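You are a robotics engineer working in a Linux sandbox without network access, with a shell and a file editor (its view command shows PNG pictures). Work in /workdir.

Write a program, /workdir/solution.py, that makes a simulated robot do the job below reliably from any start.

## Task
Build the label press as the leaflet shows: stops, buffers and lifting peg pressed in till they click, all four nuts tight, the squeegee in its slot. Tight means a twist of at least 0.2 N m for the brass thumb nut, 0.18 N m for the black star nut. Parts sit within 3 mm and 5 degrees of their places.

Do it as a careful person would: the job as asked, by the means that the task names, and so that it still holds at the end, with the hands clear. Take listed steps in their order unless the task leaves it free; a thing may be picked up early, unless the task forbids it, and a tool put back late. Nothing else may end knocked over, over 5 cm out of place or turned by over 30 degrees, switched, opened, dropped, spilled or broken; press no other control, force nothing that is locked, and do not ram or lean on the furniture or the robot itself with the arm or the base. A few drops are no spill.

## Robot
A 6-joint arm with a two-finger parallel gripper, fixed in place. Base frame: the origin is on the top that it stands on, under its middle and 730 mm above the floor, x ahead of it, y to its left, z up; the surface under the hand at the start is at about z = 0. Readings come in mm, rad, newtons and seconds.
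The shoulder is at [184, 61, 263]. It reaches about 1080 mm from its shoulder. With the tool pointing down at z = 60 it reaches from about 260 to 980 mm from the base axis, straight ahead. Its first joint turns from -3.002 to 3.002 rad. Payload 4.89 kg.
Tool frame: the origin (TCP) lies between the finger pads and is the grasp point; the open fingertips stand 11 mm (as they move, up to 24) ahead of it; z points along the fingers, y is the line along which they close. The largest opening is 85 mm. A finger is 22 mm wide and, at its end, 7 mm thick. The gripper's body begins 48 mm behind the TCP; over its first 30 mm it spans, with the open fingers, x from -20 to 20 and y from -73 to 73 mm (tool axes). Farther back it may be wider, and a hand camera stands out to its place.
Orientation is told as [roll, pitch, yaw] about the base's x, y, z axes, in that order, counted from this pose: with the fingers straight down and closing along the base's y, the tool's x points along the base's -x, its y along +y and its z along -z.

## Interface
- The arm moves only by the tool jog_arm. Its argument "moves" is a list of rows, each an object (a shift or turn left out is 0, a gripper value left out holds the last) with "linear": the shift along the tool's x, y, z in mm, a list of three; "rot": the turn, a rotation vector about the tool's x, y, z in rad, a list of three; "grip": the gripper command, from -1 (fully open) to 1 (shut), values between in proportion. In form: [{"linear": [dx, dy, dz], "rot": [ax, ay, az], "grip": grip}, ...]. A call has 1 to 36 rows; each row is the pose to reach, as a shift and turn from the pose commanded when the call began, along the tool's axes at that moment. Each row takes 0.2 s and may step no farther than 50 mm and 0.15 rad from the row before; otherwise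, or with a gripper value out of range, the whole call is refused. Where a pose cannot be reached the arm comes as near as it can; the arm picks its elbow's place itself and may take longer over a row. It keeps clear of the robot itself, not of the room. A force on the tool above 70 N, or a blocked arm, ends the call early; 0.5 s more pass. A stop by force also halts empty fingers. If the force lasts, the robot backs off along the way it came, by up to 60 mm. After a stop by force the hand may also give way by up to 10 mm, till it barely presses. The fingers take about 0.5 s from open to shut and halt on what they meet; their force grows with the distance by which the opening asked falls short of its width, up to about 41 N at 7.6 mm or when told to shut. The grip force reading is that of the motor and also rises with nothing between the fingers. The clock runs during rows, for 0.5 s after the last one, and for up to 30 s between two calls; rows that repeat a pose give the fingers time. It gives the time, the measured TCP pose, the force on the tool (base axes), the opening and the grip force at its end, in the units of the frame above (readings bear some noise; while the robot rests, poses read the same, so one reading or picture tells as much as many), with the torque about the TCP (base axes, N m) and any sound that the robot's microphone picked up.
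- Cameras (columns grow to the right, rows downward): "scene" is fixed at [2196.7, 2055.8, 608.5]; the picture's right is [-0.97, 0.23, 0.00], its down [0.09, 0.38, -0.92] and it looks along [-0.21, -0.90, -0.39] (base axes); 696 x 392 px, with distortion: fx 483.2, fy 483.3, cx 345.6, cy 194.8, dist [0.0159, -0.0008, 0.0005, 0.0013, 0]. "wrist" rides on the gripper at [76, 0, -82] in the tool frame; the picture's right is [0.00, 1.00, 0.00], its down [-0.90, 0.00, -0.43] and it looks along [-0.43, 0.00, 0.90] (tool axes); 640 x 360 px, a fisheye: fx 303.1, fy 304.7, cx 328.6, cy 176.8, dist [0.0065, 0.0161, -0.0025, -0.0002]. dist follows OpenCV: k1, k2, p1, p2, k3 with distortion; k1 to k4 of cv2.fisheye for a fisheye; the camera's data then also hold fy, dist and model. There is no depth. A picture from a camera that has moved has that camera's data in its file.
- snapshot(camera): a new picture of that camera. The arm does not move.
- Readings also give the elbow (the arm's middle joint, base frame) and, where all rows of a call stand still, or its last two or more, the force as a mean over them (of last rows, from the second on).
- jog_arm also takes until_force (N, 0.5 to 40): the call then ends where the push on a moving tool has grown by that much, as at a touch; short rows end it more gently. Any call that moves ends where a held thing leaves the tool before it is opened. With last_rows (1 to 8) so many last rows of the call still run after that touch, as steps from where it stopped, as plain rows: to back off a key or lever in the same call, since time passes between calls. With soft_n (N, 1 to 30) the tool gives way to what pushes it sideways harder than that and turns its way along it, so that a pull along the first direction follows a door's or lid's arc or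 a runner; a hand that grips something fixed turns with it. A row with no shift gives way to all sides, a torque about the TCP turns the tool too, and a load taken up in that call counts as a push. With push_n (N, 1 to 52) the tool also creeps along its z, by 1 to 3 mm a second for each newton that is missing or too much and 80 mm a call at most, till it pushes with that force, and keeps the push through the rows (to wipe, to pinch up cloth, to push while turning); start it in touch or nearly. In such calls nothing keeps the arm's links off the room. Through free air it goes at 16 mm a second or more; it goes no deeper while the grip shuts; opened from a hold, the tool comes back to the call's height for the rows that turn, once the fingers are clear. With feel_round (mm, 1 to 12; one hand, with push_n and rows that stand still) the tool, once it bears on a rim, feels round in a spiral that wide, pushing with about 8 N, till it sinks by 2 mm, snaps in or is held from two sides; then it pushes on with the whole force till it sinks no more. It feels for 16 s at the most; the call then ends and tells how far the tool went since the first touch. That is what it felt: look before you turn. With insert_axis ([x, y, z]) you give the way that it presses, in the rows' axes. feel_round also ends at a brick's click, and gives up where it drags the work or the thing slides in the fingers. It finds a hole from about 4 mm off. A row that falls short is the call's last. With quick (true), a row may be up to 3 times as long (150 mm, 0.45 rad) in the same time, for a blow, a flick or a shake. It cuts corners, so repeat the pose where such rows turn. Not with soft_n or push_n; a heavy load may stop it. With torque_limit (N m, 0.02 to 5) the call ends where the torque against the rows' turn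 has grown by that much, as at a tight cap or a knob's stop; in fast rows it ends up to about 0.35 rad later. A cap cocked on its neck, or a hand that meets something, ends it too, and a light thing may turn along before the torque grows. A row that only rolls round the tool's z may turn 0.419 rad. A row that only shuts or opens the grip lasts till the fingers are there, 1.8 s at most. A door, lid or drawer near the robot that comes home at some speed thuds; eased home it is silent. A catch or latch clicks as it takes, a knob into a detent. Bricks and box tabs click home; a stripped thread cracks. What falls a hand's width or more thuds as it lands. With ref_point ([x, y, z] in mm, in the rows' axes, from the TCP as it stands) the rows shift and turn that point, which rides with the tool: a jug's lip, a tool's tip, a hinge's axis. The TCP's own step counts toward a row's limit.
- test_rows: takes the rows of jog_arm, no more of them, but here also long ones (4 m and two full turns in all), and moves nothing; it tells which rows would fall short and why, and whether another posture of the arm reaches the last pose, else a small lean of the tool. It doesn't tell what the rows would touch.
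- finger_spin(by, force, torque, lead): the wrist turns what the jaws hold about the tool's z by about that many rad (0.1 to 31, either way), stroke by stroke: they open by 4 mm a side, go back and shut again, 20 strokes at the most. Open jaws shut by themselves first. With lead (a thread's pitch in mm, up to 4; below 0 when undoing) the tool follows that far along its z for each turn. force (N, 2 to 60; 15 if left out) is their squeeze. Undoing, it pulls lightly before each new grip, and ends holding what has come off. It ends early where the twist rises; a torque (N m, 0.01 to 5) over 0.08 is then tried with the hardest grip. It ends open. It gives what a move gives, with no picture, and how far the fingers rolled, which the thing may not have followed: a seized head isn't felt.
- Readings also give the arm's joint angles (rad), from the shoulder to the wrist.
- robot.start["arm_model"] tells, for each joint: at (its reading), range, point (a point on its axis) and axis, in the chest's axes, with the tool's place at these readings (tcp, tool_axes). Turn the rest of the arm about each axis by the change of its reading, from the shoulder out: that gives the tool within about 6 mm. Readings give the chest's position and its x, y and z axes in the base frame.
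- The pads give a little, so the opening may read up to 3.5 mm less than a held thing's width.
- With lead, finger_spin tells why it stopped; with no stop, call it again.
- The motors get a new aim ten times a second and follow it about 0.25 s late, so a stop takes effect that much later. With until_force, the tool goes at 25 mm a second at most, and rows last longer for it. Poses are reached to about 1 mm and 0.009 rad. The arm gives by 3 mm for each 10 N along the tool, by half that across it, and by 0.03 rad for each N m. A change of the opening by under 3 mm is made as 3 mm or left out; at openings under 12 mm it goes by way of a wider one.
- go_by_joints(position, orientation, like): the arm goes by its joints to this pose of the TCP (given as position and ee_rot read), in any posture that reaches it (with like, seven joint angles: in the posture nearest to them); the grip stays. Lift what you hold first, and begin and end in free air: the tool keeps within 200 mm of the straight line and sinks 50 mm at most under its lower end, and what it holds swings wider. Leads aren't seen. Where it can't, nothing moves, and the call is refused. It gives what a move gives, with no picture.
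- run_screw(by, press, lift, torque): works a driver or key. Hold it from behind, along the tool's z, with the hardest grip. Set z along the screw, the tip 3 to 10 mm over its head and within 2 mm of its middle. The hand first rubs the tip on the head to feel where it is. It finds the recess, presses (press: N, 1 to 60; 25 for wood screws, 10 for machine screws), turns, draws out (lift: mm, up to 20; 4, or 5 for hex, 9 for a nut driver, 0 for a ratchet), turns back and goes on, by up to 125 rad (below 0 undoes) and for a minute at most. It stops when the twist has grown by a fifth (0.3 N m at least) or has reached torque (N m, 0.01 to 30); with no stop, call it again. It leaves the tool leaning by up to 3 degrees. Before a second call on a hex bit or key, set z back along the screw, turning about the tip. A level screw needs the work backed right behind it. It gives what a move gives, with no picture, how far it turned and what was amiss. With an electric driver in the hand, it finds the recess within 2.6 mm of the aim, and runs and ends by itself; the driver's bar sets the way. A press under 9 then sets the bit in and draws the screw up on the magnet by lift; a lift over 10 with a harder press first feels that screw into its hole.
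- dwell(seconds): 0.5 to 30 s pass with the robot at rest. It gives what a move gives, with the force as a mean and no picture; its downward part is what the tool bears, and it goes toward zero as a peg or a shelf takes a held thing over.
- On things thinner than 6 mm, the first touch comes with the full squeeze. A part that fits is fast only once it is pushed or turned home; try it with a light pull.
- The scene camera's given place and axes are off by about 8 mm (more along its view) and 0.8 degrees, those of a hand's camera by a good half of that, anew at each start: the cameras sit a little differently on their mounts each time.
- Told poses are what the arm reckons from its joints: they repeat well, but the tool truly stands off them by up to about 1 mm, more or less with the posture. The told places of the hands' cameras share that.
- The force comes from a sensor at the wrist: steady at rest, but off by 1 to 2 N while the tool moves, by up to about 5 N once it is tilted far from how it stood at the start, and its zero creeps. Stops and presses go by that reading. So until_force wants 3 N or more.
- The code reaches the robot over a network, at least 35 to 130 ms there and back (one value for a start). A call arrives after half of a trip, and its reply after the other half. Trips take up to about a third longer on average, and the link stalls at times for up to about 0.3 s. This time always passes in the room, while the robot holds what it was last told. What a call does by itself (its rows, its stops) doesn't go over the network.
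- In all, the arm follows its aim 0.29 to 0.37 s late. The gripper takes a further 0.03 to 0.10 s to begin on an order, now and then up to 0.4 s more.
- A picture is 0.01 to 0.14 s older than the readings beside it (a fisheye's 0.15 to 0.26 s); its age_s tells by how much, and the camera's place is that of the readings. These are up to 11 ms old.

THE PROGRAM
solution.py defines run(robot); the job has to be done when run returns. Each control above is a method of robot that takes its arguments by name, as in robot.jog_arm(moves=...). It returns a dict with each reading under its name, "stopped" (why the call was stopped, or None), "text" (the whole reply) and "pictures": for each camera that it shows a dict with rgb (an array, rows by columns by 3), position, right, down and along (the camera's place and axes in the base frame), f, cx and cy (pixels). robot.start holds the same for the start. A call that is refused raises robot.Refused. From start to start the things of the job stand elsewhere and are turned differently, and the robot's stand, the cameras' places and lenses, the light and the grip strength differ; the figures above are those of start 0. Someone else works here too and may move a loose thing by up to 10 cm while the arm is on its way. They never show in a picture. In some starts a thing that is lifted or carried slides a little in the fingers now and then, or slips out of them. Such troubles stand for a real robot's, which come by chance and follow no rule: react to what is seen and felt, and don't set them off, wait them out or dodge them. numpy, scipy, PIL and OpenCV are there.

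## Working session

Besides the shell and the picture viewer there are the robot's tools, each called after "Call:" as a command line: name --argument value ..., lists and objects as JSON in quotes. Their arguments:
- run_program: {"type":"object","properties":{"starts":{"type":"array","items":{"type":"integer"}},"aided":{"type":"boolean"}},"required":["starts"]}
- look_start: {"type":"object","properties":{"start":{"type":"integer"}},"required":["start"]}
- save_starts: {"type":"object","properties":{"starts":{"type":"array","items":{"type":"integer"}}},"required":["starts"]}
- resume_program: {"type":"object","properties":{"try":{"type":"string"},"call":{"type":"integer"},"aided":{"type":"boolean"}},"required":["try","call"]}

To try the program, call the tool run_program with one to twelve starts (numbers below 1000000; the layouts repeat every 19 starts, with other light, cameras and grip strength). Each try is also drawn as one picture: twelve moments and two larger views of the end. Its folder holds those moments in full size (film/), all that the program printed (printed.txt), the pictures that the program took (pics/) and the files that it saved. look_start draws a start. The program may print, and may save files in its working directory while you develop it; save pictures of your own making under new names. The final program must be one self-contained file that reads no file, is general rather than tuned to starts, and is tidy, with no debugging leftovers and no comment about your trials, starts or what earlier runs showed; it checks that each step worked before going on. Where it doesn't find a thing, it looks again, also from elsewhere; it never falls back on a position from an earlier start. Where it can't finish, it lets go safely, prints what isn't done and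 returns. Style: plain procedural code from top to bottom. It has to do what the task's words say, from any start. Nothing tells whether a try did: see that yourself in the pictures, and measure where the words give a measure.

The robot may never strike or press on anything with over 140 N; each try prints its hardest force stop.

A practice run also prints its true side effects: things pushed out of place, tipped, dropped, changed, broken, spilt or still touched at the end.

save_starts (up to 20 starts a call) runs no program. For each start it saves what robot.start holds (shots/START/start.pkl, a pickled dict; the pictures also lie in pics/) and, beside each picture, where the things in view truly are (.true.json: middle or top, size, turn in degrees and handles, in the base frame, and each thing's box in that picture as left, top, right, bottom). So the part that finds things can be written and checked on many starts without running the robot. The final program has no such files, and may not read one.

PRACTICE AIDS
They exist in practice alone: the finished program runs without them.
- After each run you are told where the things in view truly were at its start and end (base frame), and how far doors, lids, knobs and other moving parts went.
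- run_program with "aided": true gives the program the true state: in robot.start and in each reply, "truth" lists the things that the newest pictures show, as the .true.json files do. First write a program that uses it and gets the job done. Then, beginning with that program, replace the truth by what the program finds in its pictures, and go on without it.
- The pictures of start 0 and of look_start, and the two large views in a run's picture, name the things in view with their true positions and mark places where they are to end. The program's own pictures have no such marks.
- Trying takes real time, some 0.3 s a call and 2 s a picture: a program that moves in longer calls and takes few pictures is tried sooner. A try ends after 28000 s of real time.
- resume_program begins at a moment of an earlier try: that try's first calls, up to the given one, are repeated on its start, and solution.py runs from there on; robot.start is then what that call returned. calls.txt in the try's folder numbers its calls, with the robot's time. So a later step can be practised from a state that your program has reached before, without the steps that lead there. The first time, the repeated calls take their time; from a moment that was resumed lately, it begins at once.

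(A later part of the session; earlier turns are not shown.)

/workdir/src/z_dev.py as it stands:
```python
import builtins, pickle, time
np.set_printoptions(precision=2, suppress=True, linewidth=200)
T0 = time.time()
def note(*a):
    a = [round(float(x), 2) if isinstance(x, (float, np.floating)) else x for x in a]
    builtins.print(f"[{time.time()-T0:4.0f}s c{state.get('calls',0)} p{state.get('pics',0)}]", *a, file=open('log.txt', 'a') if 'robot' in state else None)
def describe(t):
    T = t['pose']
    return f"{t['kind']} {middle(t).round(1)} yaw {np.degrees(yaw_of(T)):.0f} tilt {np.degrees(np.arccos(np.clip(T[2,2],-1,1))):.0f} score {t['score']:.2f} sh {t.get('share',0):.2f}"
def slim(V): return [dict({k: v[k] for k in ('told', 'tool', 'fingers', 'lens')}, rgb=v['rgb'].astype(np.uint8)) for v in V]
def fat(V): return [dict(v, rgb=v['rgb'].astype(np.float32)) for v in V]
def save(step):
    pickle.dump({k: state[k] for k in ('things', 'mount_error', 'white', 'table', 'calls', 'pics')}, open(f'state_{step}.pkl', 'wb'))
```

View /workdir/dev/v.png

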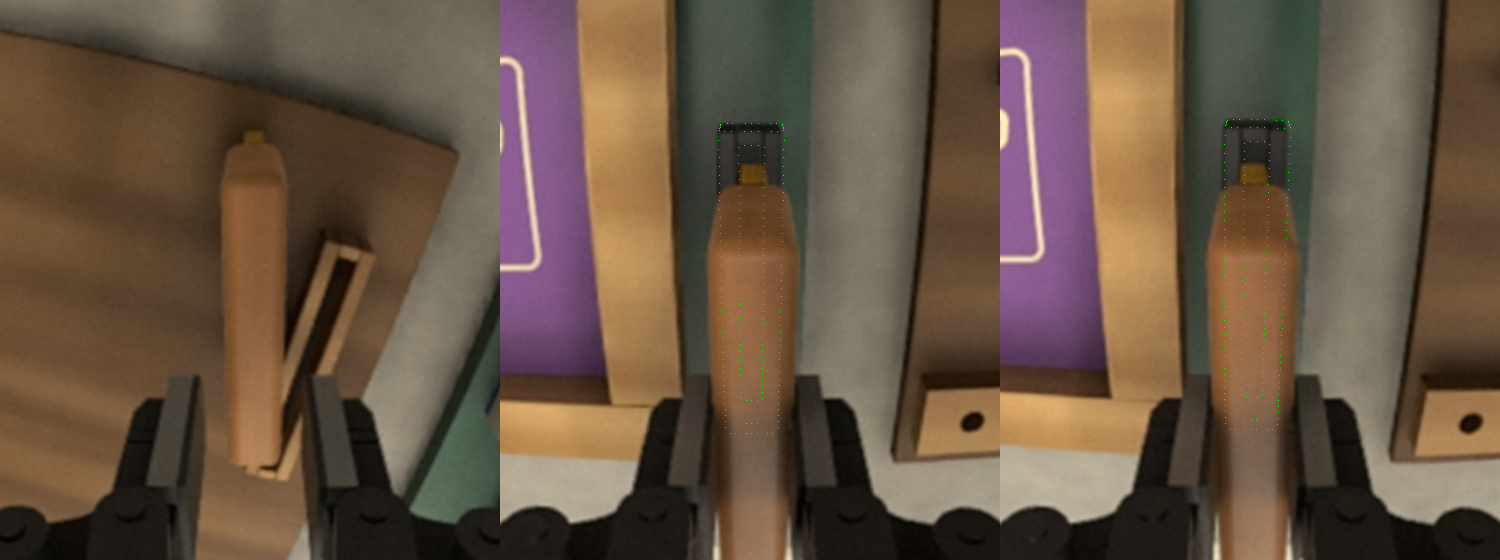

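```bash
cd /workdir; ls; wc -l src/*; cat build.py; cat src/a_geo.py src/b_kinds.py
```

```text
build.py
dev
pics
runs
shots
solution.py
src
start0
      0 src/__pycache__
    169 src/a_geo.py
    114 src/b_kinds.py
    167 src/c_eye.py
    255 src/d_find.py
     99 src/e_arm.py
     77 src/f_move.py
    132 src/g_world.py
    199 src/h_plan.py
    285 src/i_job.py
     13 src/z_dev.py
   1510 total
"""python3 build.py [final] [tail.py]: joins src/*.py into solution.py"""
import glob,re,sys
final='final' in sys.argv; out=[]
for f in sorted(glob.glob('/workdir/src/[a-y]_*.py'))+([] if final else ['/workdir/src/z_dev.py'])+[a for a in sys.argv[1:] if a.endswith('.py')]:
    L=[l for l in open(f).read().rstrip('\n').split('\n') if not re.match(r'from [a-z]_\w+ import \*',l) and not (final and l.endswith('# dev'))]
    out.append('\n'.join(L))
text='\n\n\n'.join(out)+'\n'
open('/workdir/dev/lib.py' if 'lib' in sys.argv else '/workdir/solution.py','w').write(text)
"""Build the label press with one arm, guided by the wrist camera and the force sensor.

Lengths are in mm, angles in rad, poses are 4 x 4 matrices in the robot's base frame. Things are found by their
colour and outline, measured by fitting their edges, and gripped in a way that leaves the hand and the arm clear
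both where a part is taken and where it goes.
"""
import functools

import cv2
import numpy as np
from numpy.linalg import inv
from scipy.spatial.transform import Rotation

X, Y, Z = np.eye(3)
state = {'mount_error': np.eye(4), 'white': np.ones(3)}


# ---------------------------------------------------------------- poses

def pose(position=(0, 0, 0), turn=(0, 0, 0)):
    """A pose from a position and a rotation vector."""
    T = np.eye(4)
    T[:3, :3] = cv2.Rodrigues(np.array(turn, float))[0]
    T[:3, 3] = position
    return T


def flat(x, y, z, yaw=0.0):
    return pose((x, y, z), (0, 0, yaw))


def shifted(T, shift):
    return pose(shift) @ T


def apply(T, points):
    return np.asarray(points, float) @ T[:3, :3].T + T[:3, 3]


def turn_of(T):
    return Rotation.from_matrix(T[:3, :3]).as_rotvec()


def yaw_of(T):
    return float(np.arctan2(T[1, 0], T[0, 0]))


def wrap(angle):
    return (angle + np.pi) % (2 * np.pi) - np.pi


def size(v):
    return np.linalg.norm(v, axis=-1)


def dot(a, b):
    return (a * b).sum(-1)


def unit(v):
    return v / (size(v)[..., None] + 1e-12)


def swing(a, b):
    """The shortest turn that takes the direction a to the direction b."""
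    axis = np.cross(a, b)
    return unit(axis) * np.arctan2(size(axis), a @ b)


def grid(*axes):
    return np.stack(np.meshgrid(*axes, indexing='ij'), -1).reshape(-1, len(axes)).astype(float)


# ---------------------------------------------------------------- shapes: lists of (sort, pose, half sizes)

def box(x0, x1, y0, y1, z0, z1):
    return 'box', pose(((x0 + x1) / 2, (y0 + y1) / 2, (z0 + z1) / 2)), np.abs([x1 - x0, y1 - y0, z1 - z0]) / 2


def rod(x, y, z0, z1, radius, sort='rod'):
    return sort, pose((x, y, (z0 + z1) / 2)), np.array([radius, radius, (z1 - z0) / 2])


def hole(x, y, z0, z1, radius):
    return rod(x, y, z0, z1, radius, 'hole')


def moved(shape, T):
    return [(sort, T @ place, half) for sort, place, half in shape]


def solids(shape):
    return [solid for solid in shape if solid[0] != 'hole']


def unpack(shape):
    sorts, places, halves = zip(*shape)
    places = np.array(places)
    return np.array(sorts) != 'box', places[:, None, :3, 3], places[:, :3, :3], np.array(halves)[:, None]


def distances(shape, points):
    """For each solid and point, their distance; it is below zero inside the solid."""
    if not solids(shape):
        return np.full((1, len(points)), 1e3)
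    is_round, middles, axes, halves = unpack(solids(shape))
    p = np.abs((points - middles) @ axes)
    p[is_round, :, 0] = np.hypot(p[is_round, :, 0], p[is_round, :, 1])
    p[is_round, :, 1] = 0
    p -= halves
    return size(np.maximum(p, 0)) + np.minimum(p.max(-1), 0)


def near(shape, point, reach):
    """The solids of a shape that may come within reach of a point."""
    return [solid for solid in solids(shape) if size(solid[1][:3, 3] - point) - size(solid[2]) < reach]


def blocked(shape, points, eye, grow=0.0):
    """For each solid and point, whether the solid lies between the point and the eye."""
    is_round, middles, axes, halves = unpack(shape)
    start, step = (points - middles) @ axes, (eye - points) @ axes + 1e-9
    a, b = (-halves - grow - start) / step, (halves + grow - start) / step
    enter, leave = np.minimum(a, b).max(-1), np.maximum(a, b).min(-1)
    p, q = start[is_round, :, :2], step[is_round, :, :2]
    qq, pq = (q * q).sum(-1), (p * q).sum(-1)
    root = np.sqrt(np.maximum(pq * pq - qq * ((p * p).sum(-1) - (halves[is_round, :, 0] + grow) ** 2), 0))
    enter[is_round] = np.maximum(enter[is_round], (-pq - root) / qq)
    leave[is_round] = np.minimum(leave[is_round], (-pq + root) / qq)
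    return (enter < leave) & (leave > 0) & (enter < 1)


def hull(solid):
    """The corners of a box, or points round the two rims of a rod."""
    sort, place, half = solid
    if sort == 'box':
        return apply(place, grid((-1, 1), (-1, 1), (-1, 1)) * half)
    angle, end = grid(np.arange(16) * np.pi / 8, (-1, 1)).T
    return apply(place, np.c_[np.cos(angle), np.sin(angle), end] * half)


def corners(shape):
    return np.concatenate([hull(solid) for solid in solids(shape)])


def skin(shape, pitch):
    """Points on the faces of a shape's boxes."""
    points = []
    for _, place, half in shape:
        cloud = grid(*(np.linspace(-1, 1, int(np.ceil(2 * h / pitch)) + 1) for h in half))
        points.append(apply(place, cloud[np.abs(cloud).max(1) == 1] * half))
    return np.concatenate(points)


def fingertip(gap):
    """How far the fingertips stand ahead of the TCP at an opening."""
    return float(np.interp(gap, [0, 17, 30, 43, 64, 85], [24.0, 24.1, 23.5, 21.9, 18.0, 11.0]))


def finger_shape(gap):
    """The two fingers in the tool's frame: first their ends, then the links behind them."""
    tip, h = fingertip(gap), gap / 2
    links = ((11, h, h + 7.5, 40, 0), (9, h + 4, h + 14, 60, 18), (14, h + 2, h + 27, 65, 34),
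             (19, h - 8, h + 32, 70, 44))
    return [box(-half, half, side * inner, side * outer, tip - back, tip - front)
            for half, inner, outer, back, front in links for side in (-1, 1)]


HAND_BODY = [box(-21, 21, -73, 73, -80, -46), box(-39, 39, -45, 45, -145, -76), box(39, 96, -25, 25, -125, -68)]
from a_geo import *
# ---------------------------------------------------------------- the things of the job

DECK = 14.0
PEG_HOLES = [(-28, -25), (-28, 25), (30, -53), (104, -60), (104, 60)]
RACK_HOLES = [(120, 44 * k - 110) for k in range(6)]
SIDES = (-1, 1)
LEAFLET_LEAN = pose(turn=(0, -0.465, 0))
TABLE = [box(-540, 210, -600, 600, -25, 0)]


def plate(thickness):
    return [box(-33, 33, -13, 13, 0, thickness)] + [hole(22 * k, 0, 0, thickness, 4.6) for k in SIDES]


def nut(radius, bore):
    return [rod(0, 0, 6, 16, radius), rod(0, 0, 0, 6, 7), hole(0, 0, 0, 16, bore)]


def trough(x0, x1, y0, y1, z0, z1, wall, end):
    return [box(x0, x1, y0, y0 + wall, z0, z1), box(x0, x1, y1 - wall, y1, z0, z1),
            box(x0, x0 + end, y0 + wall, y1 - wall, z0, z1), box(x1 - end, x1, y0 + wall, y1 - wall, z0, z1)]


SHAPES = {
    'base': [box(-135, 135, -125, 125, 2, DECK), box(-20, 75, -45, 45, DECK, 24)]
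    + trough(14, 116, 98, 116, DECK, 28, 5.2, 4) + [hole(x, y, 4, DECK, 4.05) for x, y in PEG_HOLES]
    + [solid for k in SIDES for solid in (box(-68, -54, 55 * k, 75 * k, DECK, 18.5),
                                          rod(-117, 101 * k, DECK, 51.2, 3.8), rod(-73, 101 * k, DECK, 45, 3.5))],
    'fittings board': [box(-150, 150, -135, 135, 0, 9), box(105, 135, -130, 130, 9, 21),
                       box(-51, -43, -115, 115, 9, 17), box(-7, 1, -115, 115, 9, 17)]
    + [hole(x, y, 9, 21, 4.6) for x, y in RACK_HOLES],
    'screen board': [box(-170, 170, -135, 135, 0, 9)] + trough(-131, -29, 96, 114, 9, 23, 5.2, 4)
    + [box(134, 166, 56 * k, 64 * k, 9, 17) for k in SIDES],
    'leaflet': moved([box(-3, 0, -210, 210, 0, 304)], LEAFLET_LEAN),
    'stop': [rod(0, 0, 0, 11, 7), rod(0, 0, -8.7, 0, 3.6)],
    'buffer': [rod(0, 0, 0, 12.7, 9), rod(0, 0, -8.7, 0, 3.7)],
    'lifting peg': [rod(0, 0, 12.5, 23.7, 11), rod(0, 0, 0, 12.5, 7.6), rod(0, 0, -9.5, 0, 3.8)],
    'shim': plate(5),
    'keeper': plate(8),
    'block': [box(4.5 * k, 33 * k, -13, 13, 0, 14.8) for k in SIDES] + [box(-4.5, 4.5, -13, 13, 0, 6)]
    + [hole(22 * k, 0, 0, 14.8, 4.6) for k in SIDES],
    'hinge bar': [box(-9.7, 9.7, -85, 85, 0, 19.7), box(9.7, 45, -85, 85, 0, 8)] + [rod(31, 45 * k, 8, 43.3, 3) for k in SIDES]
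    + moved([rod(0, 10.3, -110.5, -85, 3.6), rod(0, 10.3, 85, 110.5, 3.6)], pose(turn=(np.pi / 2, 0, 0))),
    'thumb nut': nut(12.7, 4.1),
    'star nut': nut(12.6, 3.1),
    'screen': [box(-73, 73, -63, 63, 0, 1)] + trough(-95, 95, -85, 85, 0, 18, 22, 22)
    + [hole(-84, 45 * k, 0, 18, 3.6) for k in SIDES] + [hole(84, 0, 0, 18, 4.1)],
    'strip': [box(-10, 10, -75, 75, 0, 8)] + [hole(0, 45 * k, 0, 8, 3.55) for k in SIDES],
    'squeegee': [box(-44.4, 44.4, -7.2, 7.2, 18, 56.6), box(-45, 45, -2.6, 2.6, 0, 18)],
}

# How many there are of each part, and its colour.
PARTS = {'stop': (3, 'red'), 'buffer': (2, 'dark'), 'shim': (2, 'blue'), 'block': (2, 'light'),
         'hinge bar': (1, 'light'), 'keeper': (2, 'light'), 'thumb nut': (2, 'yellow'), 'screen': (1, 'purple'),
         'strip': (1, 'orange'), 'star nut': (2, 'dark'), 'lifting peg': (1, 'yellow'), 'squeegee': (1, 'tan')}
PEGS = ('stop', 'buffer', 'lifting peg')
NUTS = ('thumb nut', 'star nut')
ROUND = PEGS + NUTS
PITCH = {'thumb nut': 1.25, 'star nut': 1.0}

# The things that show their colour only in part: the colour, where it shows, and what covers it.
MARKS = {'base': ('green', SHAPES['base'][:1], SHAPES['base'][1:6]),
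         'fittings board': ('brown', SHAPES['fittings board'][:1], []),
         'screen board': ('brown', SHAPES['screen board'][:1], []),
         'screen': ('purple', SHAPES['screen'][:1], []),
         'squeegee': ('tan', SHAPES['squeegee'][:1], [])}

# The turns that take a part from upright to the other ways in which it can come to rest.
ON_END, ON_SIDE, UPSIDE_DOWN = (0, np.pi / 2, 0), (np.pi / 2, 0, 0), (np.pi, 0, 0)
TUMBLES = {**{kind: (ON_END, UPSIDE_DOWN) for kind in ROUND}, 'block': (ON_SIDE, UPSIDE_DOWN),
           'keeper': (ON_SIDE,), 'strip': (ON_END,), 'squeegee': (ON_SIDE, ON_END)}

# The steps in the leaflet's order: the part, the thing that it goes on, and its place on that thing.
STEPS = (
    [('stop', 'base', (x, y, DECK)) for x, y in PEG_HOLES[:3]]
    + [('buffer', 'base', (x, y, DECK)) for x, y in PEG_HOLES[3:]]
    + [('shim', 'base', (-95, 101 * k, DECK)) for k in SIDES]
    + [('block', 'base', (-95, 101 * k, 19)) for k in SIDES]
    + [('hinge bar', 'base', (-95, 0, 18.7))]
    + [('keeper', 'base', (-95, 101 * k, 33.8)) for k in SIDES]
    + [('thumb nut', 'base', (-117, 101 * k, 41.8)) for k in SIDES]
    + [('screen', 'hinge bar', (115, 0, 8)), ('strip', 'hinge bar', (31, 0, 26))]
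    + [('star nut', 'hinge bar', (31, 45 * k, 34)) for k in SIDES]
    + [('lifting peg', 'screen', (84, 0, 18)), ('squeegee', 'base', (65, 107, DECK))]
)

# For each part: how high over its place it first meets the press, and from how high it may be left to slide home.
ENTRY = {'stop': (8.7, 5), 'buffer': (8.7, 5), 'lifting peg': (9.5, 5.5), 'shim': (37.2, 3), 'block': (32.2, 2),
         'hinge bar': (15, 0), 'keeper': (17.4, 2), 'thumb nut': (9.4, 0), 'screen': (35.3, 0), 'strip': (17.3, 1),
         'star nut': (9.4, 0), 'squeegee': (14, 0)}


def bottom(kind, T):
    """The height of what a part rests on; a peg that stands upright rests on its shoulder."""
    return T[2, 3] if kind in PEGS and T[2, 2] > 0.9 else corners(moved(SHAPES[kind], T))[:, 2].min()


def rests(kind):
    """The poses in which a thing can rest on the level z = 0, the upright one first."""
    tumbled = [pose(turn=turn) for turn in TUMBLES.get(kind, ())]
    return [np.eye(4)] + [shifted(T, -bottom(kind, T) * Z) for T in tumbled]


def span_of(kind):
    return size(corners(SHAPES[kind])[:, :2]).max()


def middle(thing):
    return apply(thing['pose'], SHAPES[thing['kind']][0][1][:3, 3] * Z)


def shape_of(*things):
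    return [solid for thing in things for solid in moved(SHAPES[thing['kind']], thing['pose'])]wc: src/__pycache__: Is a directory
```

```bash
cd /workdir; cat src/i_job.py
```

```text
from h_plan import *
# ---------------------------------------------------------------- handling a part

def measure(part, views, slack, reaches=(6, 4, 2.5, 1.5), axes=np.eye(3), least=SURE):
    """Correct a part's pose by some views; tells whether it is where it was."""
    seen = judge(views, part['kind'], part['pose'], slack, near(scenery(part), middle(part), 160), reaches, axes)
    note('   measure', part['kind'], seen['pose'][:3, 3] - part['pose'][:3, 3], turn_of(seen['pose'] @ inv(part['pose'])) * 1000, seen['score'], seen['share'], seen['contrast'])  # dev
    is_there = seen['score'] > least or seen['contrast'] > 0.55 or PARTS[part['kind']][1] == 'light' and seen['share'] > 0.55
    if is_there:
        part['pose'] = seen['pose']
    return is_there


def lower(T, force=5.0):
    """Go gently to T or till the hand meets something; tells how far it stayed above T."""
    go(T, pace=3, rest=1, until_force=force)
    return tool()[2, 3] - T[2, 3]


def over_grip(T, height):
    """The pose by some height over T from which the pads slide down to T in their own planes."""
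    up = Z - T[2, 1] * T[:3, 1]
    return shifted(T, height * up / up[2])


def rise(height):
    go(over_grip(tool(), height), pace=15, rest=1)


def is_held(plan):
    return -4.5 < state['reading']['finger_gap'] - plan['width'] < 2


def take(part, plan):
    """Grip a part where a last look shows it."""
    def pick(height):
        return over_grip(part['pose'] @ plan['grip'], plan['rise'] + height)

    part['pose'] = part['pose'] @ plan['spin']
    set_gap(plan['width'] + OPENING)
    top = corners(shape_of(part))[:, 2].max()
    above = top - corners(moved(finger_shape(plan['width'])[:2], pick(0)))[:, 2].min()
    travel(pick(above + 30))
    if not measure(part, [look()], (3, 3, 0.3, 0.02, 0.02, 0.08)):
        raise Mishap(f"the {part['kind']} is not where it was")
    go(pick(above + 3), pace=15, rest=0, until_force=10)
    short = lower(pick(0), 6)
    note('   pick short', short, state['reading']['contact_force'])  # dev
    if short > 2.5:
        raise Mishap(f"the fingers did not get down beside the {part['kind']}")
    if short > 0.8:
        rise(0.8)
    set_gap(0)
    note('   gap', state['reading']['finger_gap'], plan['width'], state['reading']['contact_force'])  # dev
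    if not is_held(plan):
        raise Mishap(f"the fingers did not get the {part['kind']}")
    state['held'] = {'part': part, 'hold': inv(tool()) @ part['pose'], 'from': tool(), **plan}


def load():
    return corners(moved(SHAPES[state['held']['part']['kind']], state['held']['hold']))


def follow_hand():
    """Bring the held part's pose up to date."""
    held = state['held']
    held['part']['pose'] = tool() @ held['hold']
    if not is_held(held):
        raise Mishap(f"the {held['part']['kind']} slipped out of the fingers")


def aim(group, host):
    """Measure the held part and what it goes on in one view."""
    held, view = state['held'], look()
    follow_hand()
    if not refit([view], group):
        raise Mishap(f"the {group[0]['kind']} is not where it was")
    if host is not group[0]:
        measure(host, [view], (0.7, 0.7, 0.1, 0.002, 0.002, 0.01), (2.5, 1.5))
    axes = tool()[:3, :3]
    if not (measure(held['part'], [view], (1, 1, 0.15, 0.01, 0.01, 0.02), (4, 2.5, 1.5), axes, 0.2)
            or measure(held['part'], [view], (5, 1, 5, 0.02, 0.2, 0.02), (14, 9, 6, 4, 2.5, 1.5), axes)):
        raise Mishap(f"the {held['part']['kind']} has shifted in the fingers")
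    held['hold'] = inv(tool()) @ held['part']['pose']


def fit_in(group, host):
    """Carry the held part to its place on a host that is one of a group, and lower it in."""
    held = state['held']
    kind, on_host = held['part']['kind'], inv(host['pose']) @ held['place'] @ held['turn']
    entry, allowance = ENTRY[kind]
    depth = entry - 2.2 if kind in NUTS else held['lift']

    def over(height, aside=(0, 0)):
        return shifted(host['pose'] @ on_host @ inv(held['hold']), (*aside, height))

    travel(over(entry + 14), load())
    rings = [radius * np.array([np.cos(a), np.sin(a)]) for radius, count in ((1, 6), (2, 10)) for a in np.arange(count) * 2 * np.pi / count]
    for attempt, aside in enumerate([(0, 0)] * 2 + rings):
        if attempt < 2:
            aim(group, host)
        go(over(entry + 2, aside), pace=6, until_force=10)
        left = lower(over(depth - 0.7, aside)) + depth - 0.7
        note('   fit_in', attempt, aside, 'left', left, 'depth', depth, state['reading']['contact_force'], state['reading']['moment'])  # dev
        follow_hand()
        if left < (entry - 2.2 if kind in PEGS else max(depth + 1.2, allowance + 0.5)):
            return
        if left > entry + 1:  # The part has slid down in the fingers.
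            held['hold'] = inv(tool()) @ shifted(held['part']['pose'], (entry - left) * Z)
        rise(max(entry - left, 0) + (2 if attempt else 14))
    raise Mishap(f'the {kind} does not go in')


def set_down(T):
    """Carry the held part to where the tool is at T, and lower it till it rests."""
    travel(shifted(T, 12 * Z), load())
    lower(T, 4)
    follow_hand()


def let_go():
    held, state['held'] = state['held'], None
    set_gap(held['width'] + OPENING)
    rise(45)


def tighten(nut):
    """Spin the held nut down its stud till it is tight."""
    start = tool()[2, 3]
    for _ in range(6):
        stopped = call('finger_spin', by=31, lead=PITCH[nut['kind']], torque=0.3)
        note('   spin', tool()[2, 3] - start, str(stopped)[:60])  # dev
        if stopped:
            break
    nut['pose'] = shifted(nut['pose'], (tool()[2, 3] - start) * Z)
    nut['tight'] = 'torque asked' in (stopped or '')


def touch(part):
    """Put the shut fingertips on the top of a part."""
    points = corners(shape_of(part))
    spot = np.r_[middle(part)[:2], points[:, 2].max()]
    poses = np.array([hand_pose(spot, yaw, lean) @ pose(-fingertip(0) * Z) for yaw in np.arange(24) * np.pi / 12 for lean in (0, 0.25)])
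    cost, _ = crowding(poses, np.zeros(len(poses)), height_maps(scenery(part, *things('leaflet'))), 2)
    if not np.isfinite(cost.min()):
        raise Mishap(f"the fingertips cannot get at the {part['kind']}")
    T = poses[(cost + 0.1 * size(poses[:, :3, 0] - tool()[:3, 0])).argmin()]
    set_gap(0)
    travel(shifted(T, 8 * Z))
    lower(shifted(T, -8 * Z), 4)


def press_in(peg):
    """Press a peg that stands in its hole till it clicks."""
    touch(peg)
    for _ in range(12):
        if state['clicked'] or size(state['reading']['contact_force']) > 50:
            break
        go(shifted(tool(), -3 * Z), rest=1)
    note('   pressed', state['clicked'], state['reading']['contact_force'], tool()[2, 3])  # dev
    rise(60)
    if not state['clicked']:
        raise Mishap(f"the {peg['kind']} did not click")


def nudge(part):
    """Draw a part out from between its neighbours with the fingertips."""
    points, maps = inside_of(part['kind'], part['pose']), height_maps(scenery(part))
    points[:, 2] = bottom(part['kind'], part['pose']) + 2

    def hemmed_in(shift):
        way = np.concatenate([points + t * shift for t in (0.25, 0.5, 0.75, 1)])
        return (3, 1, 1) @ np.sum(np.array(sunk(way[:, None], maps[0], maps[4], maps[8])) > 0, 1)

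    shifts = [length * flat(0, 0, 0, k * np.pi / 8)[:3, 0] for length in (12, 17, 22) for k in range(16)]
    shift = min(shifts, key=lambda shift: (not on_table(middle(part) + shift, 12), hemmed_in(shift)))
    touch(part)
    note('   nudge', shift, state['reading']['contact_force'], tool()[:3, 3])  # dev
    go(shifted(tool(), shift), pace=2, push_n=8)
    note('   nudged', state['reading']['contact_force'], tool()[:3, 3])  # dev
    rise(30)
    search(part['kind'], middle(part) + shift)


# ---------------------------------------------------------------- the job

def is_at(part, goal):
    """Whether a part is at its place; a peg or a nut may still have to go down."""
    kind = part['kind']
    off = inv(goal) @ part['pose']
    turn = size(swing(Z, off[:3, 2])) if kind in ROUND else min(size(turn_of(off @ alike)) for alike in symmetries(kind))
    shift = apply(inv(goal), middle(part)) - middle({'kind': kind, 'pose': np.eye(4)})
    return size(shift[:2]) < 2.8 and -4 < shift[2] < (9 if kind in ROUND else 4) and turn < (0.2 if kind in ROUND else 0.08)


def advance(part, host, place):
    """Take a part one move nearer to its place on its host."""
    kind, goal = part['kind'], host['pose'] @ pose(place)
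    plan = plan_way(part, goal, 2)
    note('  plan', describe(part), plan and ('goal' if plan['place'] is goal else plan['place'][:3, 3], plan['cost'], plan['width'], plan['lift']))  # dev
    if plan is None:
        return nudge(part)
    was_there = is_at(part, goal)
    take(part, plan)
    if plan['place'] is goal:
        if not was_there:
            fit_in(press_so_far(), host)
        if kind in NUTS:
            tighten(part)
    elif kind in PEGS and plan['place'][2, 2] > 0.9:
        fit_in(things('fittings board'), things('fittings board')[0])
    else:
        set_down(shifted(plan['place'] @ plan['turn'] @ inv(state['held']['hold']), plan['lift'] * Z))
    let_go()
    view = look()
    if plan['place'] is goal:
        refit([view], press_so_far())
    part['pose'] = (host['pose'] @ pose(place) if plan['place'] is goal else plan['place']) @ plan['turn']
    if not measure(part, [view], (0.6, 0.6, 3, 0.02, 0.02, 0.02) if plan['place'] is goal else (3, 3, 0.3, 0.02, 0.02, 0.1)):
        raise Mishap(f'the {kind} is not where it was put')


def recover(part):
    """Put back what the hand holds, and look where the press and a part are."""
    held = state.get('held')
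    if held and is_held(held):
        set_down(held['from'])
    if held:
        part['pose'] = tool() @ held['hold']
        let_go()
    else:
        set_gap(state['reading']['finger_gap'] + 4)
    check_fixture(press_so_far())
    reach = span_of(part['kind']) + 45
    views = look_over(middle(part), (reach, reach), max(2.3 * reach, 175))
    if not measure(part, views, (2, 2, 2, 0.05, 0.05, 0.05), least=0.45):
        search(part['kind'], middle(part), views)


def do_step(kind, host_kind, place):
    """Bring a part to its place and make it fast there; tells whether that was done."""
    host = next(thing for thing in press_so_far() if thing['kind'] == host_kind)
    part, state['clicked'], upset = {'kind': kind, 'pose': pose((*BENCH[0], 0))}, False, False
    for _ in range(14):
        try:
            if upset or not loose(kind):
                recover(part)
            upset, goal = False, host['pose'] @ pose(place)
            if not loose(kind):
                return False
            part = max(loose(kind), key=lambda thing: 9 * is_at(thing, goal) + thing['pose'][2, 2] + thing['score'])
            if not is_at(part, goal) or kind in NUTS and not part.get('tight'):
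                advance(part, host, place)
                continue
            if kind in PEGS:
                press_in(part)
            if kind not in NUTS:
                part['pose'] = shifted(part['pose'], (middle({'kind': kind, 'pose': goal}) - middle(part)) * Z)
            part['built'] = True
            return True
        except Mishap as mishap:
            print(f'{kind}: {mishap}')
            note('  MISHAP', mishap)  # dev
            upset = True
    return False


def run(robot):
    state.update(robot=robot, reading=robot.start, things=[])
    done = 0
    try:
        survey()
        for step in STEPS:
            note('STEP', done, step); save(done)  # dev
            if not do_step(*step):
                break
            done += 1
    except (Mishap, robot.Refused) as trouble:
        print(trouble)
    if state.get('held'):
        lower(shifted(tool(), -tool()[2, 3] * Z))
        let_go()
    go(raised(tool(), height=150), pace=20)
    print('The press is built.' if done == len(STEPS) else 'Not done: ' + ', '.join(step[0] for step in STEPS[done:]))
    note('END', done)  # dev
```

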